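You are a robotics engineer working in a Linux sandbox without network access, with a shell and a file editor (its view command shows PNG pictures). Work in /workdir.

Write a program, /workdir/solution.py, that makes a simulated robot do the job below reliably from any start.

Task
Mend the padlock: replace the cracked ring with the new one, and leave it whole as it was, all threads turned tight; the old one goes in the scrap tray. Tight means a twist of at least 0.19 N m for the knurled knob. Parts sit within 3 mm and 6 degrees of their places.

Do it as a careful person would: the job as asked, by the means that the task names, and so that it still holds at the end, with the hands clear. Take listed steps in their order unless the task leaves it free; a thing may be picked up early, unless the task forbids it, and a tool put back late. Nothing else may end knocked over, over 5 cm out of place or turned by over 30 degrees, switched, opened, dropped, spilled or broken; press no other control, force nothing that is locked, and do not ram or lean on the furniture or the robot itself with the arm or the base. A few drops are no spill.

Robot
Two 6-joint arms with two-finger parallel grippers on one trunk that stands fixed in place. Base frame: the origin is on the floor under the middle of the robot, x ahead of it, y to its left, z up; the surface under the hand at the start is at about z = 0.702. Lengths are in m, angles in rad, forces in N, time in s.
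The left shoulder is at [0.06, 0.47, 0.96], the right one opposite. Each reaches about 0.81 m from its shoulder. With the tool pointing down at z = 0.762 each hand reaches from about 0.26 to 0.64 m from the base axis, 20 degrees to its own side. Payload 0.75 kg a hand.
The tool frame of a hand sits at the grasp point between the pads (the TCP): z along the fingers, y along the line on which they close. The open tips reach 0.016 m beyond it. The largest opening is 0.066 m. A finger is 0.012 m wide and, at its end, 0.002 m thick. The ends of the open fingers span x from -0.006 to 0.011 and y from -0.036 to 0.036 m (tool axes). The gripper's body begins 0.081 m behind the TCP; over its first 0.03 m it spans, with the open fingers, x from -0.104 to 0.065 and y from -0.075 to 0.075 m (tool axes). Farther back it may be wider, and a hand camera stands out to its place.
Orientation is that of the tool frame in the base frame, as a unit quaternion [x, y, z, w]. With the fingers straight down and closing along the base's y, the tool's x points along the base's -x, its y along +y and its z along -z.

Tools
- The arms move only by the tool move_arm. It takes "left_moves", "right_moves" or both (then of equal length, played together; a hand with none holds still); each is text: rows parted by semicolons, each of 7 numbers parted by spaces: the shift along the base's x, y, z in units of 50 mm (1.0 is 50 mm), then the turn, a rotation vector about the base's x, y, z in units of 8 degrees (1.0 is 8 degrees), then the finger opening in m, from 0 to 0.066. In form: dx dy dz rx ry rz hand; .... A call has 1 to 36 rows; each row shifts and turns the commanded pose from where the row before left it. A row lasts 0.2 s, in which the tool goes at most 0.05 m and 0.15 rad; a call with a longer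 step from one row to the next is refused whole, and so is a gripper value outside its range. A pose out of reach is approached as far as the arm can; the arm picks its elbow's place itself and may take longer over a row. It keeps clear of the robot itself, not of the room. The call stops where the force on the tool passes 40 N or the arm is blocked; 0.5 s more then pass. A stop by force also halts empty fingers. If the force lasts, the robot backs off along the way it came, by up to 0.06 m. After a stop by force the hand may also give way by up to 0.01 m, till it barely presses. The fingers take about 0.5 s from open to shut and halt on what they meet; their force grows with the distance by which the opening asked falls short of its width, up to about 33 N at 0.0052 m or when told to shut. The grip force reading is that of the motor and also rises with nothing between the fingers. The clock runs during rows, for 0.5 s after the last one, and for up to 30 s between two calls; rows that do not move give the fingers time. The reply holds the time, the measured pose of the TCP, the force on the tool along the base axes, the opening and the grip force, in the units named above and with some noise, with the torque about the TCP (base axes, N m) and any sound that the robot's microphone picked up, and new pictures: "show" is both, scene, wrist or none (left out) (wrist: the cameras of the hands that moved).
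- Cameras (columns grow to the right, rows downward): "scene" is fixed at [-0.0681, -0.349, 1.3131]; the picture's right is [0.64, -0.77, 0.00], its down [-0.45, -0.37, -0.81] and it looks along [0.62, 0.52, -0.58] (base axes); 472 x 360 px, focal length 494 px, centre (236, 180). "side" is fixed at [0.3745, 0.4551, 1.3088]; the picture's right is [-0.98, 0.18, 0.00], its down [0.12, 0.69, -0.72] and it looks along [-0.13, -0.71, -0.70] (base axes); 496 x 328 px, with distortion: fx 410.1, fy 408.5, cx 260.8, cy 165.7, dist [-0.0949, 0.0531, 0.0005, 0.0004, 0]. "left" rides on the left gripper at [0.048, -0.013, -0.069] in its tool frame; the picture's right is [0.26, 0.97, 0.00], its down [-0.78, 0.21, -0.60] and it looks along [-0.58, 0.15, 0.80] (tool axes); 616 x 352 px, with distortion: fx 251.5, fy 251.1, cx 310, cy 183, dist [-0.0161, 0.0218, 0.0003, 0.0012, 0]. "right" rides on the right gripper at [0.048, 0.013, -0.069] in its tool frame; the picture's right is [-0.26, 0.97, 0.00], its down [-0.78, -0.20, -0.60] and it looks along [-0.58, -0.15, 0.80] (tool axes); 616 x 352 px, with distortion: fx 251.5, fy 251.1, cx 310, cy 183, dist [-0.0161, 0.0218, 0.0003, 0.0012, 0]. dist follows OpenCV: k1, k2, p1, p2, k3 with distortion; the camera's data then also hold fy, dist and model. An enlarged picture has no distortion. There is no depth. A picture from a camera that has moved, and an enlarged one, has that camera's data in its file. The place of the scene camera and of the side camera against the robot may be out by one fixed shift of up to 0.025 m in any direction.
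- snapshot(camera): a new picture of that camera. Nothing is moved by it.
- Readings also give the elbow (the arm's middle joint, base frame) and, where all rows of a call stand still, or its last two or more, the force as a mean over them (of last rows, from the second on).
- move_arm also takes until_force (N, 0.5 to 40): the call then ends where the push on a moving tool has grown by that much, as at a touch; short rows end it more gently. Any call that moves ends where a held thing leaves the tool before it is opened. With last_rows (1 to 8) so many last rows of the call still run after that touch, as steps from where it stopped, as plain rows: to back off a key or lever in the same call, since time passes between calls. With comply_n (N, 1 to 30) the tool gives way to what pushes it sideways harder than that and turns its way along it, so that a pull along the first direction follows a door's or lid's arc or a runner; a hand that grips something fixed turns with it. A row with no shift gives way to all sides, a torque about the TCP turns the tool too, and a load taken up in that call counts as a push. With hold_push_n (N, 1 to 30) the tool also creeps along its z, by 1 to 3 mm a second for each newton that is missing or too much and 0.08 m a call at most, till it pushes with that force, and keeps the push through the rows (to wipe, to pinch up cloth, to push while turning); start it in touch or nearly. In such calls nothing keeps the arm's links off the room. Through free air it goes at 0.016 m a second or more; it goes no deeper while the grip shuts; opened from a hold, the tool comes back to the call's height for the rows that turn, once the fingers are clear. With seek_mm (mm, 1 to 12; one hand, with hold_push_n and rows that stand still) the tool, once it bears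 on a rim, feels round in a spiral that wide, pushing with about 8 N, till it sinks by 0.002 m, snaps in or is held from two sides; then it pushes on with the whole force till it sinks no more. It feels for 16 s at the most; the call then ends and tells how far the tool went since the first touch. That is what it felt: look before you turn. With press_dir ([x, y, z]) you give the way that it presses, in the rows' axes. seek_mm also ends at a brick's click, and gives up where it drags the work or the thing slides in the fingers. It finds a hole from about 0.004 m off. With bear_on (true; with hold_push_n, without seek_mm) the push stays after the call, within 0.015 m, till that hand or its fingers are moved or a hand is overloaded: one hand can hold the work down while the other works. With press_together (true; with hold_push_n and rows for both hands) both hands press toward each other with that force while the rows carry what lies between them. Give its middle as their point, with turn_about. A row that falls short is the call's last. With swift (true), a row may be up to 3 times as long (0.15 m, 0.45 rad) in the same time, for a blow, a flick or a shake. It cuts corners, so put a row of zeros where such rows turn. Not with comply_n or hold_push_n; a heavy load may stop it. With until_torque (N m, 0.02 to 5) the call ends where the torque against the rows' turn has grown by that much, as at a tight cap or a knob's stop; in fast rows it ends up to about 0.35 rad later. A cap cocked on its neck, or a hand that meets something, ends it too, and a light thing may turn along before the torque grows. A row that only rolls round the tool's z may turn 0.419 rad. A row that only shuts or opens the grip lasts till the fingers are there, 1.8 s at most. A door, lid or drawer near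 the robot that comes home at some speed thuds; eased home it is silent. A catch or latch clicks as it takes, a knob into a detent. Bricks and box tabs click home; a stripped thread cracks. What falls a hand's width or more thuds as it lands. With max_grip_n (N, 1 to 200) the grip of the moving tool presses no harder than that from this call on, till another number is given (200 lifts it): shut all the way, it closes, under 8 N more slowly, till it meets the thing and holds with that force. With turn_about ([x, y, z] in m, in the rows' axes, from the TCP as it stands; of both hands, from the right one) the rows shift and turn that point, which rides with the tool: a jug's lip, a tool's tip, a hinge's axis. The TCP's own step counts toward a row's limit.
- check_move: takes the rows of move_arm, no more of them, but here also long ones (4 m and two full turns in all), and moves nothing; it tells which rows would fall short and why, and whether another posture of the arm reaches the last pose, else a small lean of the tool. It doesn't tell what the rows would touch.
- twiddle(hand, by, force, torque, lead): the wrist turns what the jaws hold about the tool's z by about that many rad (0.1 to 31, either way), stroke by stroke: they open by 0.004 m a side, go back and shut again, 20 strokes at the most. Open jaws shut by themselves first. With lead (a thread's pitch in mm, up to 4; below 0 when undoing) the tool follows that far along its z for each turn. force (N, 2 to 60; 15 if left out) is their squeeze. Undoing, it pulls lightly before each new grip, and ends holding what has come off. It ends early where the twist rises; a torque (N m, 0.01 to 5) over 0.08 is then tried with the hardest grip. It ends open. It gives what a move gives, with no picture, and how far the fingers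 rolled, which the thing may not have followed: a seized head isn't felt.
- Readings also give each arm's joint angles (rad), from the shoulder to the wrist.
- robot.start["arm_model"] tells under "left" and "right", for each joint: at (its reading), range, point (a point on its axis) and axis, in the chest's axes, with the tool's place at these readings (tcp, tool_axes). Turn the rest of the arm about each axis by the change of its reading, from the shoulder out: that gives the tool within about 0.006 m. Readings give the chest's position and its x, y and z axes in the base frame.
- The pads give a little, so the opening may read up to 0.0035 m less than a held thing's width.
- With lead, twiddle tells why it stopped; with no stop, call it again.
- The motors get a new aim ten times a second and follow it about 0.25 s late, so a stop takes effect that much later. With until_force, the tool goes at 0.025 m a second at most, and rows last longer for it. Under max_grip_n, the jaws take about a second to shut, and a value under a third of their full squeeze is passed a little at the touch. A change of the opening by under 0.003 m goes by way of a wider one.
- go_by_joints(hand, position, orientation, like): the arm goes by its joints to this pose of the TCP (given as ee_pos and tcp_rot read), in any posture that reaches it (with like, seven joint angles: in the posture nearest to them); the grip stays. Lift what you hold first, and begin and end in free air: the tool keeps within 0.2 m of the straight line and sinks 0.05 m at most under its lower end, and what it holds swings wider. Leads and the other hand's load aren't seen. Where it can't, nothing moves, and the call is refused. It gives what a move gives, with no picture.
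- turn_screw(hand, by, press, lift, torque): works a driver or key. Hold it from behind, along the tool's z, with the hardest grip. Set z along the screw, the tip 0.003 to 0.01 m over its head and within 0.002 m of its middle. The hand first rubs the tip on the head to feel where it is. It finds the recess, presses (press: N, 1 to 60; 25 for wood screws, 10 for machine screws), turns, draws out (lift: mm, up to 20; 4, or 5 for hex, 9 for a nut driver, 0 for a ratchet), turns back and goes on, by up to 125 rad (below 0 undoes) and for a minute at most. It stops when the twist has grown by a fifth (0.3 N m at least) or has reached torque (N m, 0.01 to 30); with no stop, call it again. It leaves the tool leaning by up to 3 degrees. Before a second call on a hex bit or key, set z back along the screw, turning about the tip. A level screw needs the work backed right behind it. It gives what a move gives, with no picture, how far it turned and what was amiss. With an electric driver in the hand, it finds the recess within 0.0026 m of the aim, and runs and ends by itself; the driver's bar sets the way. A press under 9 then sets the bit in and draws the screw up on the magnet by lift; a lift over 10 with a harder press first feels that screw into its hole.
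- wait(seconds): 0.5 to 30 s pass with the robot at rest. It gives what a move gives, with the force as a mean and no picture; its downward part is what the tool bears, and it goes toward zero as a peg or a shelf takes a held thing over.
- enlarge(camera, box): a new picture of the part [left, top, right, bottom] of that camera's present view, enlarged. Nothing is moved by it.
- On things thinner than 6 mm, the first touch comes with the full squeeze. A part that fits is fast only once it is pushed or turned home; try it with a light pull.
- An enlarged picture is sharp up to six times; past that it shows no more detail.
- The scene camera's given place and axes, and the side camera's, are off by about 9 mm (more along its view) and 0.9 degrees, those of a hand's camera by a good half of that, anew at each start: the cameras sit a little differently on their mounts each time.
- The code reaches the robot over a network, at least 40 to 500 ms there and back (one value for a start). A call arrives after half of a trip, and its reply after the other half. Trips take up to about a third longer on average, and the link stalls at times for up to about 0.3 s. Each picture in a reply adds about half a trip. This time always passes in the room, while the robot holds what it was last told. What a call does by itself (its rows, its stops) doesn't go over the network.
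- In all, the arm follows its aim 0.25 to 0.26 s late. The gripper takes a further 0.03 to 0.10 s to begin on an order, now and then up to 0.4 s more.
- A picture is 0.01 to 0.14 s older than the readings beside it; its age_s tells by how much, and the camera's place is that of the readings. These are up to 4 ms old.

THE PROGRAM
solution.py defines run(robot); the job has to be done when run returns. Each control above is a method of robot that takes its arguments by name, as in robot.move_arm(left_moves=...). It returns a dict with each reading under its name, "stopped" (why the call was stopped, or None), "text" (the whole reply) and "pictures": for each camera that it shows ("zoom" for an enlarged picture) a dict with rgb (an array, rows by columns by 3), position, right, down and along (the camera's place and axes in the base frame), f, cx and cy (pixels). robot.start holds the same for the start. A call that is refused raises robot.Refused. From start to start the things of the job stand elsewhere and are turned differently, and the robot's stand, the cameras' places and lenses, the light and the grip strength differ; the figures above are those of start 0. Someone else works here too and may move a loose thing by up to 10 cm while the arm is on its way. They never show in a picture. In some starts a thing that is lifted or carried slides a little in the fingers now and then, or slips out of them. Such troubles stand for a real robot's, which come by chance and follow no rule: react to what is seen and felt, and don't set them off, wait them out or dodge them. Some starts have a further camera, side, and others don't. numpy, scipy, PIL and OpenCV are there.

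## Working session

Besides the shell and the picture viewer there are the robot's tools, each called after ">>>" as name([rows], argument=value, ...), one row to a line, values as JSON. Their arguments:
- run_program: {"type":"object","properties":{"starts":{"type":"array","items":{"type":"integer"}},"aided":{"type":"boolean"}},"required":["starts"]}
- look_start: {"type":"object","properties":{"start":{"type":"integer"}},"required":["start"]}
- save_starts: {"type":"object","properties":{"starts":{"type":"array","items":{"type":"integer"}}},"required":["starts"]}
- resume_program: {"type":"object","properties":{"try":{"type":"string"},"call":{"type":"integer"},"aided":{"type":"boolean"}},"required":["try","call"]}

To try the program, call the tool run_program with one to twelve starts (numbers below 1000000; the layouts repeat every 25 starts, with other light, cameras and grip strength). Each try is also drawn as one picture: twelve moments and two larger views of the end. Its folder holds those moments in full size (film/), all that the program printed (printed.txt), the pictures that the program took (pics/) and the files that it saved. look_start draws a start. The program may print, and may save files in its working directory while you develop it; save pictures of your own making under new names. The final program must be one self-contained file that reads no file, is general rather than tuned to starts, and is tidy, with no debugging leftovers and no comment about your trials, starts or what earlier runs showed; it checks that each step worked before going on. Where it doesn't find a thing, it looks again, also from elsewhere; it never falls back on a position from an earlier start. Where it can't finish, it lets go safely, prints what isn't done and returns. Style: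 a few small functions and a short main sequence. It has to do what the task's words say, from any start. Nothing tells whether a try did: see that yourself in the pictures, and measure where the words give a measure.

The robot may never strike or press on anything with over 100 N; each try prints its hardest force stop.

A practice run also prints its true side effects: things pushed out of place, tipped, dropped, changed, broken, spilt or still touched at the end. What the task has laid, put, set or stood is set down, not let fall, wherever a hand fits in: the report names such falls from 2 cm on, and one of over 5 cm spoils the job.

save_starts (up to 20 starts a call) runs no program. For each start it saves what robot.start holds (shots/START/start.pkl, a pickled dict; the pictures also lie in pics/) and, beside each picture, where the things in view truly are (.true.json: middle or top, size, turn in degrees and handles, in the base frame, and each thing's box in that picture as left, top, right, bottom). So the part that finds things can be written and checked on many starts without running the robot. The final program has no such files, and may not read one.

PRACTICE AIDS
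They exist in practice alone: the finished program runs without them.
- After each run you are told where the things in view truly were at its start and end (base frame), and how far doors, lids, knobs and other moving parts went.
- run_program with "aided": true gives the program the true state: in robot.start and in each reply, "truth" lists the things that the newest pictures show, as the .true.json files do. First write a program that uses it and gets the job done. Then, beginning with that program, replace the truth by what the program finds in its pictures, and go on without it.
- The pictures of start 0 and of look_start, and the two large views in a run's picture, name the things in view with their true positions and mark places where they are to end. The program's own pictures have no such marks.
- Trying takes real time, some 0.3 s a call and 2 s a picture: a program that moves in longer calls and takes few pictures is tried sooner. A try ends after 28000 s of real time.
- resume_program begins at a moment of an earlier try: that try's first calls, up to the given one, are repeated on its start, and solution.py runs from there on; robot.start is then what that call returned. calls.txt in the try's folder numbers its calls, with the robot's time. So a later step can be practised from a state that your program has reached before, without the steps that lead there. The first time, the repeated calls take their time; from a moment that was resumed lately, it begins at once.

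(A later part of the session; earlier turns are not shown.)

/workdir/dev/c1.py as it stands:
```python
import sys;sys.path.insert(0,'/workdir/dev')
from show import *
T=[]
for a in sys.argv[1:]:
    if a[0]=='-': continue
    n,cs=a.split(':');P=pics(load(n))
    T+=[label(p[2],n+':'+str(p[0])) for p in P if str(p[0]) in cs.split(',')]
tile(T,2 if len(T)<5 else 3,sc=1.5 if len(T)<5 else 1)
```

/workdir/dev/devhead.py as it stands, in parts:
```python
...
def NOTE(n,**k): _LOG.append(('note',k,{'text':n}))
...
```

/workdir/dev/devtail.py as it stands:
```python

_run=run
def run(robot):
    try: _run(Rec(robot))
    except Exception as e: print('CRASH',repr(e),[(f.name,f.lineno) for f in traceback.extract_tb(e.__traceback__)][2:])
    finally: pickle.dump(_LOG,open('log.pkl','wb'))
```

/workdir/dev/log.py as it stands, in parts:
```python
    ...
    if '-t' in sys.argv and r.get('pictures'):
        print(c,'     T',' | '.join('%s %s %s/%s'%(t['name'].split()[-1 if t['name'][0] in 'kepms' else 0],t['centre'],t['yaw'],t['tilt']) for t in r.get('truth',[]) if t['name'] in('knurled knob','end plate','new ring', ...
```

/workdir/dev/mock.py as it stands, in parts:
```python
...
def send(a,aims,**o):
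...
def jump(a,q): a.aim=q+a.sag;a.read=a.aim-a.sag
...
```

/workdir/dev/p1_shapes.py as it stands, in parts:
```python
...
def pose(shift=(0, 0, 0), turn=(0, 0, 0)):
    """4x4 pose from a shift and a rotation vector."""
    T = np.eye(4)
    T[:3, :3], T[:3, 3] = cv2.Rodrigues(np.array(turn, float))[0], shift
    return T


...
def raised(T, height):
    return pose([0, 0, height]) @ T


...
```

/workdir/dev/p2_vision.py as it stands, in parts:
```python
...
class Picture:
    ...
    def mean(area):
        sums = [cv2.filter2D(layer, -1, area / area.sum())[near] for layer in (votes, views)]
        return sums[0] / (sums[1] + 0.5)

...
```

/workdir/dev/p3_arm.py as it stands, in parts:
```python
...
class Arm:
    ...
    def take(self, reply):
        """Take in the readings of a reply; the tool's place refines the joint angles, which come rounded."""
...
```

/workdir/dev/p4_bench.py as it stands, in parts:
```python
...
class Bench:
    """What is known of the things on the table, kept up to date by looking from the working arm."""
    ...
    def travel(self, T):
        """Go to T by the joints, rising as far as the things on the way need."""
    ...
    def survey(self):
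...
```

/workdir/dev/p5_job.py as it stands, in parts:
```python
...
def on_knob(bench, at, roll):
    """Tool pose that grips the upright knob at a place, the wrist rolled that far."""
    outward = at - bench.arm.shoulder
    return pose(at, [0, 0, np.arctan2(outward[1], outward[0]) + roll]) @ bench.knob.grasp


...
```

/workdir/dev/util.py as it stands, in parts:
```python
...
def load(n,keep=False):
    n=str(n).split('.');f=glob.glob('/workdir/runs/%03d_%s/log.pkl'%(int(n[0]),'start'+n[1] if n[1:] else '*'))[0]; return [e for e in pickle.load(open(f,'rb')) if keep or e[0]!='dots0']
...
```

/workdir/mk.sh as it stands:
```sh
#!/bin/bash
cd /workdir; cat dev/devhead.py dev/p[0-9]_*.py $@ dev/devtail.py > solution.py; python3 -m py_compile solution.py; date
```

```bash
cd /workdir; cat > l.sh <<'E'
#!/bin/bash
python3 /workdir/dev/log.py "$@" | grep -v '# follow\|# learn\|frame T\|# lower ' | sed 's/move_arm //; s/  */ /g' | cut -c1-${W:-190}
E
chmod +x l.sh; for s in 18 22; do echo == $s; ./l.sh 19.$s 0 22 -m -t; done
```

```text
== 18
1 go_by_joints 3.3 l [0.3348, 0.4186, 1.0503] F [1.6, -0.8, 1.5] M [0.0, -0.05, 0.04] g 0.0661 0.0 j3 1.89 j6 0.18 
2 go_by_joints 4.8 r [0.3689, -0.0403, 0.9318] F [-3.4, -3.4, -0.5] M [0.01, 0.04, 0.01] g 0.0661 0.1 j3 1.01 j6 0.68 
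3 T new [0.487, 0.074, 0.718] 23.0/0 | plate [0.494, -0.05, 0.777] -90.0/0 | knob [0.475, -0.05, 0.792] -90.0/0 | cracked [0.475, -0.05, 0.766] -90.0/0 | frame [0.494, -0.05, 0.751] -90.0/0
4 9.0 r [0.4465, -0.0659, 0.8792] F [-2.9, -3.2, -0.3] M [-0.04, 0.04, -0.01] g 0.0661 0.1 j3 0.90 j6 2.06 
5 T new [0.487, 0.074, 0.718] 23.0/0 | plate [0.494, -0.05, 0.777] -90.0/0 | knob [0.475, -0.05, 0.792] -90.0/0 | cracked [0.475, -0.05, 0.766] -90.0/0 | frame [0.494, -0.05, 0.751] -90.0/0
6 15.6 r [0.4438, -0.0991, 0.8785] F [2.2, 2.3, 0.0] M [0.04, 0.0, 0.0] g 0.0661 0.0 j3 1.11 j6 -0.94 
7 T new [0.487, 0.074, 0.718] 23.0/0 | plate [0.494, -0.05, 0.777] -90.0/0 | knob [0.475, -0.05, 0.792] -90.0/0 | cracked [0.475, -0.05, 0.766] -90.0/0 | frame [0.494, -0.05, 0.751] -90.0/0
7 # match thing=scrap tray score=0.6894 T=[ 0. -118.4 7. ] yaw -90.0 tilt 0.0
7 # match thing=scrap tray score=0.6777 T=[ 0. -113.6 7. ] yaw -90.0 tilt 0.0
7 # match thing=new ring score=0.6193 T=[ 12.7 125.6 2. ] yaw 0.0 tilt 0.0
7 # STEP step=set_aside thing=knob
8 30.4 r [0.4717, -0.0496, 0.8313] F [-4.4, -3.5, -0.4] M [0.05, -0.02, 0.02] g 0.0409 0.1 j3 0.69 j6 2.63 
9 T new [0.487, 0.074, 0.718] 23.0/0 | plate [0.494, -0.05, 0.777] -90.0/0 | knob [0.475, -0.05, 0.792] -90.0/0 | cracked [0.475, -0.05, 0.766] -90.0/0 | frame [0.494, -0.05, 0.751] -90.0/0
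9 # inspect thing=knob step=[-0.4 -0. 1. ][-0. -0. -0.] share=0.8472 T=[-0.4 -0. 81. ] yaw -0.0 tilt 0.0
9 # settle miss=[ 0.6 2.4 -7.8][ 0.3 -0.4 -0.1]
10 31.6 r [0.4726, -0.0472, 0.8235] F [-1.5, -2.5, 0.4] M [-0.01, -0.01, 0.0] g 0.0409 0.1 j3 0.69 j6 2.63 
10 # settle miss=[-0.2 -0. 0. ][-0.1 -0.3 -0.1]
10 # settle miss=[ -0.2 -0. -19.9][-0.1 -0.3 -0.1]
11 32.8 r [0.4732, -0.0469, 0.804] F [1.5, -0.5, 0.7] M [-0.01, 0.01, 0.01] g 0.0409 0.0 j3 0.70 j6 2.64 
11 # settle miss=[-0.7 -0.4 -0. ][-0.1 -0.3 0.2]
12 37.1 r [0.4692, -0.0478, 0.8009] F [-4.3, -3.6, -1.2] M [-0.15, 0.03, -0.09] g 0.0252 33.1 j3 0.72 j6 -2.56 
13 40.9 r [0.4678, -0.0479, 0.7981] F [0.4, 1.3, -1.1] M [0.03, -0.01, -0.01] g 0.0409 0.0 j3 0.73 j6 2.62 
14 T new [0.485, 0.073, 0.718] 23.0/0 | plate [0.49, -0.109, 0.743] -112.0/80 | knob [0.471, -0.124, 0.748] -176.0/80 | cracked [0.471, -0.099, 0.742] -104.0/80 | frame [0.49, -0.084, 0.739]
14 # inspect thing=knob step=[-0.4 -1.4 -3.1][ 0. 0. -0.] share=0.4157 T=[-0.8 -1.4 78.9] yaw -0.0 tilt 0.0
14 # TROUBLE why=the knob is not where it should be
15 42.3 r [0.4676, -0.0478, 0.7983] F [0.68, 0.91, -0.13] M [0.0, 0.03, 0.02] g 0.0467 0.1 j3 0.73 j6 2.63 
16 43.3 r [0.468, -0.0478, 0.8187] F [5.3, 4.4, -1.6] M [0.02, -0.08, -0.02] g 0.0467 0.1 j3 0.73 j6 2.63 
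17 44.3 r [0.4675, -0.0483, 0.8393] F [5.5, 3.8, -0.4] M [-0.01, 0.0, 0.0] g 0.0467 0.1 j3 0.73 j6 2.63 
18 go_by_joints 45.1 r [0.4681, -0.0478, 0.8403] F [1.3, 2.1, -0.2] M [-0.05, 0.01, -0.03] g 0.0467 0.2 j3 0.74 j6 2.63 
18 # STEP step=set_aside thing=knob
19 50.8 r [0.4706, -0.0477, 0.876] F [-2.2, -1.7, -0.7] M [0.01, 0.0, -0.05] g 0.0658 0.1 j3 0.63 j6 0.04 
20 T new [0.485, 0.073, 0.718] 23.0/0 | plate [0.49, -0.109, 0.743] -112.0/80 | knob [0.471, -0.124, 0.748] -176.0/80 | cracked [0.471, -0.099, 0.742] -104.0/80 | frame [0.49, -0.084, 0.739]
20 # inspect thing=knob step=[-3.5 -7.3 0. ][ 0. -0. 0.8] share=0.3652 T=[-3.9 -7.4 80. ] yaw 0.8 tilt 0.0
21 52.7 r [0.4432, -0.0732, 0.9125] F [4.8, 4.2, -0.4] M [0.0, 0.01, 0.03] g 0.0658 0.1 j3 0.93 j6 0.04 
22 T new [0.485, 0.073, 0.718] 23.0/0 | plate [0.49, -0.109, 0.743] -112.0/80 | knob [0.471, -0.124, 0.748] -176.0/80 | cracked [0.471, -0.099, 0.742] -104.0/80 | frame [0.49, -0.084, 0.739]
22 # match thing=knob score=0 T=[-298.7 -298.7 7. ] yaw -90.0 tilt 0.0
== 22
1 go_by_joints 3.2 l [0.3348, 0.4184, 1.05] F [1.5, 0.0, 0.4] M [-0.01, -0.04, 0.02] g 0.0659 0.1 j3 1.89 j6 0.19 
2 go_by_joints 4.5 r [0.3393, -0.0255, 0.9319] F [-1.8, -2.8, -0.9] M [0.01, 0.0, -0.05] g 0.0659 0.1 j3 1.05 j6 0.75 
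3 T new [0.473, 0.112, 0.718] -63.0/0 | plate [0.444, 0.0, 0.777] -90.0/0 | knob [0.425, 0.0, 0.792] -90.0/0 | cracked [0.425, 0.0, 0.766] -90.0/0 | frame [0.444, 0.0, 0.751] -90.0/0
4 8.8 r [0.3982, -0.0248, 0.8762] F [-0.6, -2.0, 1.0] M [-0.02, -0.01, 0.0] g 0.0659 0.0 j3 0.81 j6 2.14 
5 T new [0.473, 0.112, 0.718] -63.0/0 | plate [0.444, 0.0, 0.777] -90.0/0 | knob [0.425, 0.0, 0.792] -90.0/0 | cracked [0.425, 0.0, 0.766] -90.0/0 | frame [0.444, 0.0, 0.751] -90.0/0
6 15.7 r [0.3972, -0.0597, 0.876] F [3.1, 3.4, -1.4] M [0.01, 0.05, -0.03] g 0.0659 0.0 j3 1.06 j6 -0.87 
7 T new [0.473, 0.112, 0.718] -63.0/0 | plate [0.444, 0.0, 0.777] -90.0/0 | knob [0.425, 0.0, 0.792] -90.0/0 | cracked [0.425, 0.0, 0.766] -90.0/0 | frame [0.444, 0.0, 0.751] -90.0/0
7 # match thing=scrap tray score=0.6721 T=[-103.9 24.2 7. ] yaw -60.0 tilt 0.0
7 # match thing=scrap tray score=0.6711 T=[-101.5 24.2 7. ] yaw -60.0 tilt 0.0
7 # match thing=new ring score=0.6212 T=[ 49.3 114.5 2. ] yaw 0.0 tilt 0.0
7 # STEP step=set_aside thing=knob
8 30.5 r [0.4274, -0.0061, 0.8281] F [-4.2, -4.3, -0.2] M [0.06, -0.03, 0.01] g 0.041 0.1 j3 0.48 j6 2.60 
9 T new [0.473, 0.112, 0.718] -63.0/0 | plate [0.444, 0.0, 0.777] -90.0/0 | knob [0.425, 0.0, 0.792] -90.0/0 | cracked [0.425, 0.0, 0.766] -90.0/0 | frame [0.444, 0.0, 0.751] -90.0/0
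9 # inspect thing=knob step=[-0.2 -0.2 0.8][ 0. -0. 0.] share=0.8581 T=[-0.2 -0.2 80.8] yaw 0.0 tilt 0.0
9 # settle miss=[-2.1 2. -7.9][ 0.1 -0.1 0.1]
10 32.0 r [0.4248, -0.0045, 0.8161] F [-2.9, -5.2, -0.5] M [0.03, -0.04, 0.03] g 0.041 0.1 j3 0.46 j6 2.60 
10 # settle miss=[0.5 0.4 4.2][ 0.1 -1.2 0.1]
11 33.1 r [0.4257, -0.0037, 0.817] F [4.7, 4.7, -1.8] M [0.0, 0.04, 0.01] g 0.041 0.0 j3 0.47 j6 2.60 
11 # settle miss=[-0.4 -0.4 0. ][-0.2 -0.9 0.1]
11 # settle miss=[ -0.4 -0.4 -16.7][-0.2 -0.9 0.1]
12 34.4 r [0.4279, -0.0033, 0.8049] F [3.7, 4.2, 0.7] M [0.0, 0.02, 0.02] g 0.041 0.2 j3 0.51 j6 2.61 
12 # settle miss=[-2.6 -0.8 -4.7][-0.3 0.2 0.2]
13 35.5 r [0.4247, -0.0048, 0.7988] F [0.5, 0.5, 0.9] M [-0.05, -0.02, 0.0] g 0.041 0.0 j3 0.52 j6 2.60 
13 # settle miss=[0.6 0.7 0. ][ 0.2 -0.7 -0. ]
14 39.4 r [0.4241, -0.0044, 0.7996] F [-2.2, -1.7, 2.3] M [0.03, -0.08, -0.04] g 0.0254 32.8 j3 0.52 j6 -2.58 
15 43.4 r [0.424, -0.0044, 0.7982] F [-0.4, 1.6, -1.0] M [0.02, -0.04, -0.01] g 0.0406 0.1 j3 0.53 j6 2.60 
16 T new [0.473, 0.112, 0.718] -63.0/0 | plate [0.443, -0.001, 0.777] -89.0/0 | knob [0.425, -0.001, 0.793] -152.0/0 | cracked [0.424, -0.001, 0.766] -89.0/0 | frame [0.444, 0.0, 0.751] -89.
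16 # inspect thing=knob step=[-0.7 -0.8 -0.5][0. 0. 0.] share=0.768 T=[-0.9 -1. 81.3] yaw 0.0 tilt 0.0
16 # settle miss=[ 1. -0.4 2.5][ 0.2 -0.7 -0.1]
17 44.9 r [0.4239, -0.0054, 0.799] F [1.0, 0.8, -0.4] M [0.07, -0.04, 0.01] g 0.0406 0.0 j3 0.52 j6 2.60 
17 # settle miss=[1.1 0.6 0. ][ 0.6 -0.7 0.1]
18 46.0 r [0.4239, -0.006, 0.7971] F [-0.6, -1.5, -0.3] M [0.09, -0.01, 0.03] g 0.0406 0.0 j3 0.54 j6 2.60 
18 # settle miss=[1.1 1.1 3.6][ 0.6 -0.5 0.1]
19 47.1 r [0.4235, -0.0061, 0.7975] F [1.0, 0.7, -1.1] M [0.01, -0.1, 0.01] g 0.0406 0.1 j3 0.55 j6 2.60 
19 # settle miss=[1.5 1.3 3.2][ 0.6 -0.5 0. ]
20 48.2 r [0.4241, -0.0059, 0.7985] F [-0.9, 0.4, -1.2] M [0.04, -0.01, 0.02] g 0.0406 0.1 j3 0.55 j6 2.60 
20 # settle miss=[0.9 1. 2.2][ 0.5 -0.3 0. ]
21 49.3 r [0.4243, -0.0057, 0.7989] F [-0.4, -0.7, -0.3] M [0.03, -0.02, 0.05] g 0.0406 0.1 j3 0.54 j6 2.60 
21 # settle miss=[0.7 0.8 0. ][ 0.5 -0.2 -0. ]
22 53.2 r [0.4235, -0.0048, 0.8003] F [-0.9, 0.2, 1.2] M [-0.11, -0.17, -0.08] g 0.0257 33.7 j3 0.56 j6 -2.59 
```

```bash
cd /workdir && cat dev/jlog.py; for s in 18 22; do echo == $s; python3 dev/log.py 19.$s 0 22 | grep follow | sed 's/  */ /g'; done
```

```text
import sys;sys.path.insert(0,'/workdir/dev')
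from util import *
L=load(sys.argv[1]);h=sys.argv[2];lo,hi=int(sys.argv[3]),int(sys.argv[4]);s=L[0][2];m=s['arm_model'][h]
q=np.array(s[h+'_joint angles'])[J];cp=np.array(s[h+'_ee_pos']);cR=fk(m,q)[1];c=0;qc0=q
for n,k,r in L[1:]:
    if n in('note','dots'):continue
    c+=1
    if h+'_moves' in k and n=='move_arm':
        rows=np.array([[float(v) for v in row.split()] for row in k[h+'_moves'].split(';')])
        for w in rows: cp=cp+w[:3]*.05;cR=Rot.from_rotvec(np.radians(w[3:6]*8)).as_matrix()@cR
        q1=np.array(r[h+'_joint angles'])[J];qc=ik(m,cp,cR,q1)
        if lo<=c<=hi:print(c,len(rows),'dcmd',((qc-qc0)*1000).round().astype(int),'dq',((q1-q)*1000).round().astype(int),'lag',((qc-q1)*1000).round().astype(int))
        q=q1;qc0=qc
== 18
4 # follow miss=[-0.3 0.2 0.4][ 0.1 -0. -0. ] err=[ 0.1 -2.5 3.2 1.7 -2.7 -0.1] sag=[ 0. -21.4 -9.2 0.4 -0.7 0. ]
6 # follow miss=[ 0.3 -0.6 1. ][ 0.1 0. -0.1] err=[-2. -2.9 1.7 2.2 -0.3 -1.6] sag=[ -0.5 -22.1 -8.8 0.5 -0.8 -0.4]
8 # follow miss=[0.8 1.6 0.9][ 0.3 -0.3 -0. ] err=[ 1.2 0.1 -3.1 -0.6 -4.9 2. ] sag=[ -0.2 -22.1 -9.5 0.5 -2. 0.1]
10 # follow miss=[-0.2 -0. 0.1][ 0. 0.1 -0.1] err=[-0.2 -1. 1.7 1.4 -0.3 0.7] sag=[ -0.2 -22.2 -9.4 0.8 -2.1 0.1]
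11 # follow miss=[-0.8 -0.4 -0.4][-0.1 -0.3 0.2] err=[ 2.3 -7.2 15.6 -5.5 -10.1 -1.1] sag=[ 0.4 -23.7 -5.6 -0.6 -4.6 0.1]
16 # follow miss=[-0.7 -0.2 1.6][-0.1 0.2 0.1] err=[ 0.2 -0.3 -5. 0.8 9.6 -0.7] sag=[ 0.4 -23.7 -5.6 -0.6 -4.6 0.1]
17 # follow miss=[0.2 0.3 1.4][ 0. -0.1 -0. ] err=[ 0.1 -0.6 -3.6 -0.2 2.9 0.2] sag=[ 0.4 -23.7 -5.6 -0.6 -4.6 0.1]
19 # follow miss=[-1.2 -0.5 -5.6][-0.2 0.6 0.1] err=[-0.7 6.4 6.3 4.7 -3.2 -1.8] sag=[ 0.4 -24.2 -4.5 0.1 -5.4 -0.4]
21 # follow miss=[-0.8 -2.2 1.1][-0. -0. 0.] err=[ -1.5 -11. 16.2 -0.8 -5.1 -2.2] sag=[ 0.4 -26.9 -0.5 0.1 -6.6 -0.4]
== 22
4 # follow miss=[ 1.2 -1.3 1. ][ 0.1 0. -0.2] err=[-3.7 -4.7 5.5 1.7 -2.6 -1.1] sag=[ -0.9 -21.4 -9.1 0.4 -0.7 0. ]
6 # follow miss=[ 0.1 -0.4 1.3][ 0.1 0.1 -0.3] err=[-1.7 -2.1 -0.5 2.7 2.8 2.1] sag=[ -1.3 -21.9 -9.3 0.6 0.1 0. ]
8 # follow miss=[-2.3 2.3 1.5][0.1 0. 0. ] err=[ 5.2 1.5 -8.2 0.8 5.8 5.2] sag=[ -0. -21. -11.3 0.6 1.5 1.3]
10 # follow miss=[0.5 0.4 4.2][ 0.5 -0.3 0.1] err=[ -0.4 -18.4 22.5 0.4 -14. -1.7] sag=[ -0. -23.1 -6.8 0.7 -2. 1.3]
11 # follow miss=[-0.4 -0.4 3.3][-0.1 0. 0.1] err=[ 0.3 -4. -3. -0.6 8.6 -1.3] sag=[ -0. -24.1 -9. 0.7 0.2 1.3]
12 # follow miss=[-2.6 -0.8 -4.7][-0.3 0.2 0.2] err=[ 2.5 -6.1 27.8 0.2 -15.4 -0.4] sag=[ 0.6 -26.5 -2.1 0.7 -3.7 1.3]
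13 # follow miss=[0.6 0.7 1.5][ 0.2 -0.1 -0.1] err=[-0.3 0.3 -5.8 0.5 1.9 0.6] sag=[ 0.6 -26.2 -2.7 0.8 -3.2 1.3]
17 # follow miss=[1.1 0.6 1.7][ 0.3 -0.3 0.1] err=[-0.4 -4. 2.4 -1.5 -5.3 -1.7] sag=[ 0.6 -27.2 -1. 0.4 -4.5 1.3]
18 # follow miss=[1.1 1.1 1.9][ 0.2 -0.2 0.1] err=[ -0.3 3.3 -13.1 0.3 4.5 -1.3] sag=[ 0.6 -26.5 -2.8 0.4 -3.4 1.3]
19 # follow miss=[1.5 1.2 3.2][ 0.3 -0.3 0. ] err=[ -0.4 0.2 -11.2 -0.9 3.3 -0.8] sag=[ 0.6 -26.4 -4. 0.4 -2.6 1.3]
20 # follow miss=[0.9 1. 2.2][ 0.4 -0.3 0. ] err=[-0.1 -4.7 2.1 -0. -5.5 -0.3] sag=[ 0.6 -27.6 -2.3 0.4 -3.9 1.3]
21 # follow miss=[0.7 0.8 1.7][ 0.3 -0.2 -0. ] err=[-0.5 -3.8 1.7 1.6 -4.3 -0.2] sag=[ 0.6 -28.6 -0.9 0.4 -5. 1.3]
```

```bash
cd /workdir && sed -i "s/if t\['name'\] in('knurled knob','end plate','new ring','cracked ring','padlock frame')/if t['name'].split()[-1 if t['name'][0] in 'kepms' else 0] in os.environ.get('T','knob frame')/; 1s/^/import os;/" dev/log.py; ./l.sh 19.22 23 40 -m -t | grep -v "settle miss=.* 0. \]"; ./l.sh 19.6 | grep -n "TROUBLE\|STEP" | head -12
```

```text
23 57.1 r [0.4199, -0.0033, 0.7999] F [-2.1, -3.6, 0.5] M [0.02, -0.05, 0.0] g 0.0406 0.0 j3 0.56 j6 2.58 
24 T knob [0.425, 0.0, 0.794] 145.0/0 | frame [0.444, 0.0, 0.751] -91.0/0
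24 # inspect thing=knob step=[0.9 0.8 0.2][0. 0. 0.] share=0.8093 T=[ 0. -0.2 82.5] yaw 0.0 tilt 0.0
25 58.6 r [0.4235, -0.0044, 0.8009] F [-4.5, -3.8, 0.6] M [0.0, -0.04, 0.05] g 0.0406 0.1 j3 0.55 j6 2.60 
26 59.7 r [0.4262, -0.0026, 0.8016] F [1.8, 3.7, -0.3] M [-0.01, 0.02, 0.03] g 0.0406 0.1 j3 0.54 j6 2.60 
26 # settle miss=[-0.5 -1.8 -0. ][-0.3 0.7 -0.2]
27 60.8 r [0.4263, -0.0042, 0.7998] F [2.3, 4.1, -1.4] M [-0.05, -0.01, 0.04] g 0.0406 0.1 j3 0.55 j6 2.61 
28 64.6 r [0.4245, -0.0034, 0.8017] F [-4.5, -4.2, 0.2] M [0.13, 0.03, -0.08] g 0.0257 33.2 j3 0.54 j6 -2.58 
29 69.0 r [0.4185, -0.001, 0.7976] F [-1.0, -1.8, 0.3] M [0.02, -0.02, 0.05] g 0.041 0.0 j3 0.55 j6 2.59 
30 T knob [0.425, -0.026, 0.796] 81.0/19 | frame [0.444, -0.012, 0.755] -90.0/19
30 # inspect thing=knob step=[2.2 5.8 1.4][-0. 0. -0.] share=0.2727 T=[ 2.2 5.6 85. ] yaw -0.0 tilt 0.0
30 # TROUBLE why=the knob is not where it should be
31 70.5 r [0.4203, -0.0009, 0.7965] F [1.92, 2.99, -0.72] M [0.0, 0.06, 0.07] g 0.0468 0.1 j3 0.55 j6 2.60 
32 71.6 r [0.4185, -0.0028, 0.8135] F [0.1, 0.2, -1.3] M [0.01, -0.03, -0.02] g 0.0468 0.1 j3 0.54 j6 2.60 
33 72.7 r [0.4176, -0.0039, 0.8296] F [0.8, -0.3, -2.0] M [0.01, -0.03, -0.04] g 0.0468 0.0 j3 0.52 j6 2.60 
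34 go_by_joints 73.7 r [0.4178, -0.0037, 0.8284] F [2.6, 4.5, -0.9] M [-0.02, 0.05, -0.02] g 0.0468 0.1 j3 0.53 j6 2.60 
34 # STEP step=set_aside thing=knob
35 79.3 r [0.417, -0.0103, 0.8636] F [1.9, 3.5, -0.7] M [0.08, -0.02, -0.04] g 0.0659 0.0 j3 0.79 j6 0.12 
36 T knob [0.425, -0.019, 0.797] 81.0/14 | frame [0.444, -0.008, 0.755] -90.0/14
36 # inspect thing=knob step=[ 1.4 1.5 -1.2][-15.5 12.6 -0.4] share=0.3711 T=[ 1.4 1.3 78.8] yaw -2.2 tilt 20.0
37 81.4 r [0.3956, -0.0317, 0.909] F [4.2, 4.7, 0.6] M [0.01, -0.03, -0.02] g 0.0659 0.1 j3 0.83 j6 0.13 
38 T knob [0.425, -0.019, 0.797] 81.0/14 | frame [0.444, -0.008, 0.755] -90.0/14
38 # match thing=knob score=0 T=[-298.7 -298.7 7. ] yaw -90.0 tilt 0.0
39 85.9 r [0.3257, -0.0397, 0.9127] F [1.6, 3.8, -0.8] M [0.0, 0.01, -0.05] g 0.0659 0.1 j3 1.20 j6 -0.03 
40 T knob [0.425, -0.019, 0.797] 81.0/14 | frame [0.444, -0.008, 0.755] -90.0/14
40 # match thing=knob score=0 T=[-298.7 -298.7 7. ] yaw -90.0 tilt 0.0
4:7 # STEP step=set_aside thing=knob
49:62 # STEP step=set_aside thing=knob
50:62 # STEP step=set_aside thing=end plate
68:84 # STEP step=set_aside thing=end plate
69:84 # STEP step=scrap thing=cracked ring
88:109 # STEP step=scrap thing=cracked ring
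89:109 # STEP step=fit_on thing=new ring
115:140 # STEP step=fit_on thing=new ring
117:140 # STEP step=fit_on thing=end plate
142:171 # STEP step=fit_on thing=end plate
144:171 # STEP step=screw_on thing=knob
167:192 # STEP step=screw_on thing=knob
```

```bash
cd /workdir && python3 dev/c1.py 19.18:9,14 19.22:16,24 -n; ls runs/019_start18/film runs/019_start22/film | tr '\n' ' '
```

```text
runs/019_start18/film: 00_0s.png 01_30s.png 02_51s.png 03_70s.png 04_93s.png 05_120s.png 06_152s.png 07_180s.png 08_225s.png 09_279s.png 10_339s.png 11_399s.png  runs/019_start22/film: 00_0s.png 01_30s.png 02_49s.png 03_79s.png 04_100s.png 05_126s.png 06_156s.png 07_194s.png 08_237s.png 09_307s.png 10_374s.png 11_421s.png 
```

View /workdir/v/a.png

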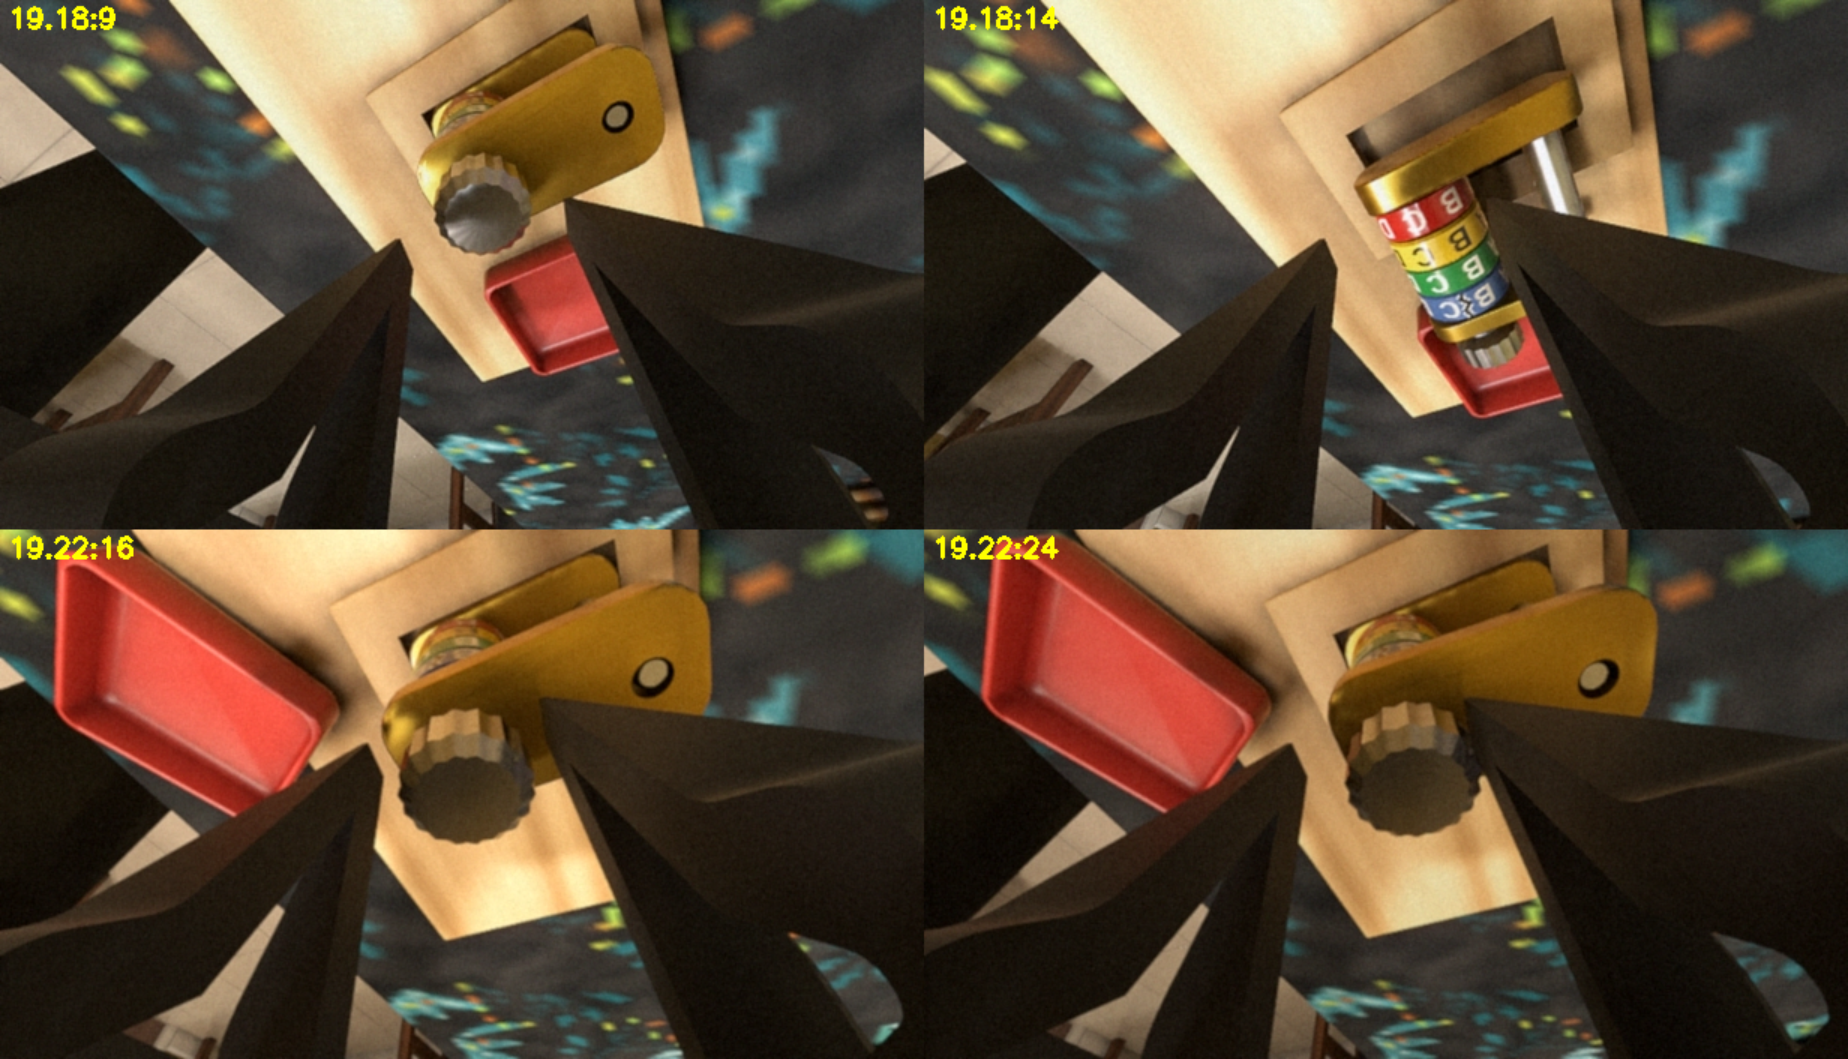

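```bash
cd /workdir && for s in 8 23; do c=$(./l.sh 19.$s | grep -m1 "STEP step=scrap" | cut -d' ' -f1); echo == $s; T="cracked" W=150 ./l.sh 19.$s $((c+1)) $((c+15)) -m -t | sed 's/M \[[^]]*\]//' | uniq -f1; done
```

```text
== 8
87 153.6 r [0.4773, -0.0457, 0.8115] F [2.4, 2.7, -1.9]  g 0.0496 0.1 j3 0.51 j6 -0.23 
88 T cracked [0.474, -0.051, 0.766] -89.0/0
89 # inspect thing=cracked ring step=[ 0.2 1. -2.4][ 1.3 -4.1 0.5] share=0.859 T=[ 0.2 1. 51.6] yaw 0.5 tilt 4.3
89 # pick T=[ 0.2 1. 51.6] yaw 0.5 tilt 4.3 tool=[ 0.9 3.7 65.3] yaw -119.4 tilt 175.7
89 # settle miss=[ -0.3 -0.7 -23.6][ 1.2 -3.9 0.5]
90 155.3 r [0.4771, -0.047, 0.7868] F [5.3, 5.0, -1.9]  g 0.0496 0.1 j3 0.75 j6 -0.22 
90 # settle miss=[-0.5 0.8 0. ][-0.3 0.1 0.3]
90 # settle miss=[ -0.5 0.8 -13.6][-0.3 0.1 0.3]
91 156.7 r [0.4785, -0.0462, 0.7756] F [-1.6, -1.0, 0.4]  g 0.0496 0.0 j3 0.74 j6 -0.21 
91 # settle miss=[-1.9 0. -2.4][-0.2 0.1 0.3]
92 157.6 r [0.4763, -0.0448, 0.7746] F [-2.0, -0.4, 0.5]  g 0.0496 0.1 j3 0.74 j6 -0.23 
92 # settle miss=[ 0.2 -1.5 -1.5][-0.6 -0.4 -0.4]
93 158.6 r [0.4763, -0.0467, 0.772] F [-1.1, -0.5, 1.2]  g 0.0496 0.1 j3 0.73 j6 -0.22 
93 # settle miss=[0.3 0.4 0. ][ 0. -0.6 -0. ]
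94 159.6 r [0.4765, -0.0469, 0.7719] F [-2.88, -3.54, 0.74]  g 0.0341 33.1 j3 0.73 j6 -0.22 
95 160.5 r [0.4769, -0.0464, 0.7752] F [3.1, 3.8, -2.0]  g 0.0341 33.3 j3 0.73 j6 -0.22 
95 # pull step=[0.3 0.4 3.3][ 0. -0.2 0.1] pull=2
96 161.5 r [0.4771, -0.0466, 0.7812] F [3.3, 4.6, -2.1]  g 0.0341 32.9 j3 0.73 j6 -0.22 
96 # pull step=[0.5 0.2 9.3][ 0.1 -0.2 0. ] pull=2.1
97 163.5 r [0.477, -0.0467, 0.8133] F [1.0, 0.9, -1.4]  g 0.0341 33.1 j3 0.70 j6 -0.23 
97 # lifted pull=1.4
98 T cracked [0.474, -0.051, 0.807] -89.0/0
99 T cracked [0.474, -0.051, 0.808] -89.0/0
99 # inspect thing=cracked ring step=[-0.9 -1.8 3.5][-1.6 4.2 -0.3] share=0.9669 T=[-0.5 -0.4 96.5] yaw 0.7 tilt 0.3
99 # held step=[ 1.1 -0.2 -4.8][-0.6 4. 60. ]
100 166.3 r [0.5016, -0.141, 0.7703] F [4.1, 3.8, -1.3]  g 0.0341 33.1 j3 0.91 j6 -0.36 
101 T cracked [0.497, -0.146, 0.764] -89.0/5
== 23
85 153.7 r [0.4227, -0.0022, 0.8128] F [-2.9, -2.1, 1.2]  g 0.0497 0.0 j3 0.44 j6 -1.55 
86 T cracked [0.424, -0.001, 0.766] -90.0/0
87 # inspect thing=cracked ring step=[-2.4 0.1 -1.7][ 0. -0.4 -2.1] share=0.8353 T=[-2.4 0.1 52.3] yaw -2.1 tilt 0.4
87 # pick T=[-2.4 0.1 52.3] yaw -2.1 tilt 0.4 tool=[-5.2 2.2 65.8] yaw -38.1 tilt 179.6
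87 # settle miss=[ -1.9 0.7 -20.8][ 0.5 -0.5 -2. ]
88 155.5 r [0.4209, -0.0018, 0.791] F [4.3, 4.5, -1.3]  g 0.0497 0.0 j3 0.53 j6 -1.51 
88 # settle miss=[0. 0.4 0. ][ 0.2 -0.1 -0.1]
88 # settle miss=[ 0. 0.4 -14. ][ 0.2 -0.1 -0.1]
89 156.7 r [0.4207, -0.001, 0.7761] F [1.0, 1.0, -0.2]  g 0.0497 0.1 j3 0.55 j6 -1.51 
89 # settle miss=[ 0.3 -0.3 0. ][-0.1 -0. 0.2]
90 158.4 r [0.4199, -0.0021, 0.7725] F [-1.34, -1.95, 0.52]  g 0.0332 32.7 j3 0.54 j6 -1.50 
91 159.5 r [0.4201, -0.0025, 0.7751] F [3.8, 6.1, -0.9]  g 0.0332 32.9 j3 0.53 j6 -1.50 
91 # pull step=[ 0.2 -0.4 2.6][-0.1 0.1 -0. ] pull=0.9
92 160.5 r [0.4197, -0.0025, 0.7756] F [3.4, 3.8, -2.6]  g 0.0332 32.9 j3 0.54 j6 -1.50 
92 # pull step=[-0.2 -0.4 3.1][-0.1 0.1 -0. ] pull=2.6
93 162.5 r [0.4187, -0.0043, 0.8024] F [-0.1, -0.1, -1.2]  g 0.0335 32.8 j3 0.49 j6 -1.50 
93 # lifted pull=1.2
94 T cracked [0.422, -0.006, 0.797] -87.0/1
95 # inspect thing=cracked ring step=[ 0.7 -0.4 1.3][ 3.7 1.3 -0.5] share=0.7286 T=[-2.7 -2.8 84.3] yaw -2.6 tilt 3.3
95 # held step=[ 1.2 -0.1 -5.8][ -3.1 -4.6 144.1]
96 167.2 r [0.3632, 0.1302, 0.7689] F [2.1, 5.6, -3.1]  g 0.0335 32.9 j3 0.78 j6 0.14 
97 T cracked [0.361, 0.13, 0.763] -173.0/30
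98 # inspect thing=scrap tray step=[ 0.6 -2.3 0.7][ 0.1 -0.1 5.4] share=0.8306 T=[-62.2 133. 11.7] yaw -2.1 tilt 0.1
98 # set down T=[-62.2 133. 19.7] yaw -79.7 tilt 33.4 tool=[-62.2 133.3 28.8] yaw -120.0 tilt 150.0
98 # settle miss=[ 0.9 -0.2 -10.3][ 0.7 0. -0. ]
99 168.5 r [0.3631, 0.1281, 0.7554] F [-0.4, -2.1, 0.9]  g 0.0335 33.2 j3 0.79 j6 0.15 
99 # settle miss=[1. 2. 0.][1. 0.1 0.1]
```

```bash
cd /workdir && cat > dev/calls.py <<'E'
import sys;sys.path.insert(0,'/workdir/dev')
from util import *
def calls(name):
    L=load(name);c=L[0][1].get('first',0);prev=L[0][2];out=[]
    for n,k,r in L[1:]:
        if n in('note','dots'): continue
        c+=1
        if n=='move_arm':
            h='left' if 'left_moves' in k else 'right';rows=np.array([[float(v) for v in w.split()] for w in k[h+'_moves'].split(';')])
            p=np.array(r[h+'_ee_pos']);u=p[:2]-[.06,.47*(1 if h=='left' else -1)];u/=np.linalg.norm(u);R=np.array([[u[0],u[1],0],[-u[1],u[0],0],[0,0,1]])
            q=np.array(r[h+'_joint angles'])[J];q0=np.array(prev[h+'_joint angles'])[J]
            out.append(dict(c=c,h=h,rows=rows,d=R@(p-prev[h+'_ee_pos'])*1000,cmd=R@rows[:,:3].sum(0)*50,q=q,dq=(q-q0)*1000,F=R@r[h+'_force'],F0=R@prev[h+'_force'],g0=prev[h+'_opening'],g=r[h+'_opening'],gf=r[h+'_grip_force'],gf0=prev[h+'_grip_force'],r=r,k=k,dt=r['time']-prev['time']))
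        if 'left_ee_pos' in r: prev=r
    return out
E
cat > /tmp/s3.py <<'E'
exec(open('/workdir/dev/calls.py').read())
for s in '7 3 19 4 13 0 11 8 18 6 22 23'.split():
    C=calls('19.'+s);f=lambda v:'(%.1f %.1f %.1f)'%tuple(v)
    cl=[x for x in C if len(x['rows'])==1 and x['gf']>5];op=[x for x in C if len(x['rows'])==1 and x['gf']<5 and x['gf0']<5]
    rb=np.array([x['d'] for x in C if abs(x['dq'][5])>3000 and abs(x['dq'][:5]).max()<60 and x['gf']<5]);st=np.array([x['d'] for x in C if abs(x['dq'][5])>3000 and abs(x['dq'][:5]).max()<60 and x['gf']>5])
    q2=[x['q'][2] for x in C if abs(x['dq'][5])>5000][0]
    print(s,'q2 %.2f'%q2,'close',' '.join(f(x['d']) for x in cl[:7]));print('    idle',' '.join(f(x['d']) for x in op[:4]),'back',f(rb.mean(0)),f(rb.std(0)),'stroke',f(st.mean(0)),f(st.std(0)))
E
python3 /tmp/s3.py
```

```text
7 q2 1.46 close (0.4 -0.7 0.7) (0.0 0.0 -0.5) (1.2 0.6 -0.1) (0.7 0.2 -0.4) (0.2 0.6 -0.2) (0.1 -0.3 0.3)
    idle  back (0.3 0.1 0.1) (0.6 0.3 0.4) stroke (0.3 -0.0 0.4) (0.3 0.6 0.7)
3 q2 1.23 close (-0.1 0.3 -0.2) (-0.6 0.0 0.9) (0.2 0.5 -0.5) (-0.2 0.1 -0.3) (-0.2 -0.5 0.1) (-0.0 -0.3 -0.7) (0.3 -0.4 0.1)
    idle (-0.1 0.3 0.4) (-2.0 0.2 -1.1) back (-0.5 -0.2 -0.5) (1.0 0.3 0.8) stroke (-0.1 -0.3 0.0) (0.5 0.9 1.0)
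19 q2 1.28 close (0.4 -0.0 0.2) (-0.2 0.2 -0.8) (-0.6 -0.6 -0.3) (0.3 0.1 -0.1)
    idle (-0.8 0.9 -0.1) (0.8 -0.7 0.1) (0.7 -0.5 0.2) (0.7 -0.5 0.2) back (-0.1 -0.2 0.4) (0.5 0.3 0.2) stroke (0.3 0.4 0.8) (0.2 0.5 0.1)
4 q2 1.04 close (-0.3 -0.1 -1.5) (0.1 0.5 0.4) (1.6 0.3 -1.0) (0.1 0.6 0.3) (0.8 -0.6 0.2) (0.5 -0.2 0.1)
    idle  back (-0.1 0.1 -0.2) (0.8 0.6 0.9) stroke (0.1 -0.1 0.1) (0.5 0.9 0.6)
13 q2 1.01 close (0.1 0.1 -0.2) (-0.8 -0.3 -0.4) (2.0 0.1 -0.1) (-0.0 -0.1 -0.1) (0.6 0.0 -0.2) (0.1 0.2 0.2)
    idle  back (0.4 -0.2 -1.3) (2.5 0.6 2.9) stroke (0.1 0.3 0.7) (0.8 0.8 1.3)
0 q2 0.97 close (0.1 0.1 -0.9) (-0.1 -0.5 0.3) (1.5 -0.7 -0.1) (0.4 0.1 0.0) (0.2 -0.2 -0.3) (0.0 0.4 -0.1)
    idle  back (-0.1 0.1 -0.8) (1.1 0.2 1.4) stroke (0.1 -0.4 0.0) (0.5 0.8 1.0)
11 q2 0.61 close (0.1 0.3 -0.4) (-0.1 0.4 -0.2) (0.1 0.4 0.6) (0.1 -0.1 -0.1) (0.3 0.0 -0.1) (1.2 -0.1 0.0) (-0.7 0.7 0.6)
    idle (2.8 -1.3 1.5) back (-0.1 -0.4 -0.6) (1.1 0.9 1.9) stroke (-0.0 0.7 0.1) (0.5 0.7 1.8)
8 q2 0.62 close (-0.2 0.2 -0.9) (-0.0 -0.3 -0.1)
    idle  back (0.8 -0.1 2.3) (0.8 0.2 1.4) stroke (0.5 0.2 1.8) (0.7 0.8 1.6)
18 q2 0.72 close 
    idle (-0.1 0.2 0.2) (-1.1 -0.7 0.9) (-0.8 -0.6 0.2) (-0.7 -0.7 0.3) back (-1.0 0.9 -2.8) (0.0 0.0 0.0) stroke (-3.4 2.2 -3.1) (0.0 0.0 0.0)
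6 q2 0.56 close (0.1 -0.2 -1.4) (-0.4 -0.5 -0.2) (-0.2 -0.5 -0.3) (0.5 -0.1 0.1) (1.7 0.3 -0.5)
    idle (-0.3 1.0 -0.3) (1.0 -0.7 0.3) (0.5 -0.5 0.5) (0.6 -0.7 0.1) back (0.2 -0.4 0.8) (1.3 1.1 2.6) stroke (-0.3 0.4 0.4) (0.7 1.5 1.5)
22 q2 0.52 close 
    idle (1.2 -1.4 -1.1) (-0.7 -0.9 0.7) (-1.0 -0.7 -0.2) (-0.8 -0.4 0.6) back (-0.9 3.4 -2.0) (0.7 2.5 1.6) stroke (-0.1 1.3 1.4) (0.3 0.5 0.4)
23 q2 0.50 close (-1.0 -0.4 0.2) (-1.4 -0.0 -3.6)
    idle  back (-0.6 0.0 -1.7) (0.7 0.2 3.2) stroke (0.2 0.1 1.4) (0.4 0.7 0.7)
```

```bash
cd /workdir && cat > dev/x5.py <<'E'
def run(robot):
    b=Bench(robot);b.survey();a=b.arm
    b.travel(raised(on_knob(b,b.knob.pose[:3,3],0),0.05))
    a.aim=a.aim;a.send([a.read+a.sag]*2)
    NOTE('wait')
    for k in range(12): a.take(robot.wait(seconds=1))
    NOTE('still')
    for k in range(12): a.send([a.aim]*3)
    NOTE('roll')
    for k in range(12): a.send([a.aim+a.leftward*.05*(-1)**k]*4)
    NOTE('z')
    for k in range(12): a.send([a.aim+np.r_[0,1,0,0,-1,0]*.002*(-1)**k]*4)
    NOTE('jump');q=a.q
    for k in range(8): a.jump(q);a.take(robot.wait(seconds=.5))
E
./mk.sh dev/x5.py
```

```text
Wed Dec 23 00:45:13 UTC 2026
```

>>> run_program(starts=[23], aided=true)

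```text
start 23: the program ran to its end; ended at 107 s after 73 calls; force stops 0; side effects: none; picture: runs/020_start23/film.png
truly, at the start (base frame, m): letter ring middle [0.425, 0.0, 0.73], turned -90.0 degrees; letter ring middle [0.425, 0.0, 0.742], turned -90.0 degrees; letter ring middle [0.425, 0.0, 0.754], turned -90.0 degrees; new ring middle [0.523, 0.05, 0.713], turned -119.0 degrees; end plate middle [0.444, 0.0, 0.777], turned -90.0 degrees; knurled knob middle [0.425, 0.0, 0.792], turned -90.0 degrees; cracked ring middle [0.425, 0.0, 0.766], turned -90.0 degrees; scrap top [0.365, 0.133, 0.716], turned -2.0 degrees; scrap tray middle [0.365, 0.133, 0.723], turned -2.0 degrees; padlock frame middle [0.444, 0.0, 0.751], turned -90.0 degrees; mending board middle [0.425, 0.0, 0.711], turned -90.0 degrees; steel tray middle [0.61, 0.475, 0.716], turned -88.0 degrees; striped rag middle [0.82, 0.12, 0.956], its own corners [[0.787, 0.302, 0.942], [0.748, -0.006, 0.942], [0.916, 0.007, 0.942], [0.934, 0.194, 0.942]], 60% lying open; cable lock middle [0.864, 0.274, 0.951], turned -98.0 degrees
truly, at the end (base frame, m): letter ring middle [0.425, 0.0, 0.73], turned -90.0 degrees; letter ring middle [0.425, 0.0, 0.742], turned -90.0 degrees; letter ring middle [0.425, 0.0, 0.754], turned -90.0 degrees; new ring middle [0.523, 0.05, 0.713], turned -119.0 degrees; end plate middle [0.444, 0.0, 0.777], turned -90.0 degrees; knurled knob middle [0.425, 0.0, 0.792], turned -90.0 degrees; cracked ring middle [0.425, 0.0, 0.766], turned -90.0 degrees; scrap top [0.365, 0.133, 0.716], turned -2.0 degrees; padlock frame middle [0.444, 0.0, 0.751], turned -90.0 degrees; mending board middle [0.425, 0.0, 0.711], turned -90.0 degrees; scrap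 tray middle [0.365, 0.133, 0.723], turned -2.0 degrees; striped rag middle [0.82, 0.12, 0.956], its own corners [[0.787, 0.302, 0.942], [0.748, -0.006, 0.942], [0.916, 0.007, 0.942], [0.934, 0.194, 0.942]], 60% lying open; spanner middle [0.34, 0.7, 0.706], turned -10.0 degrees; steel tray middle [0.61, 0.475, 0.716], turned -88.0 degrees
```

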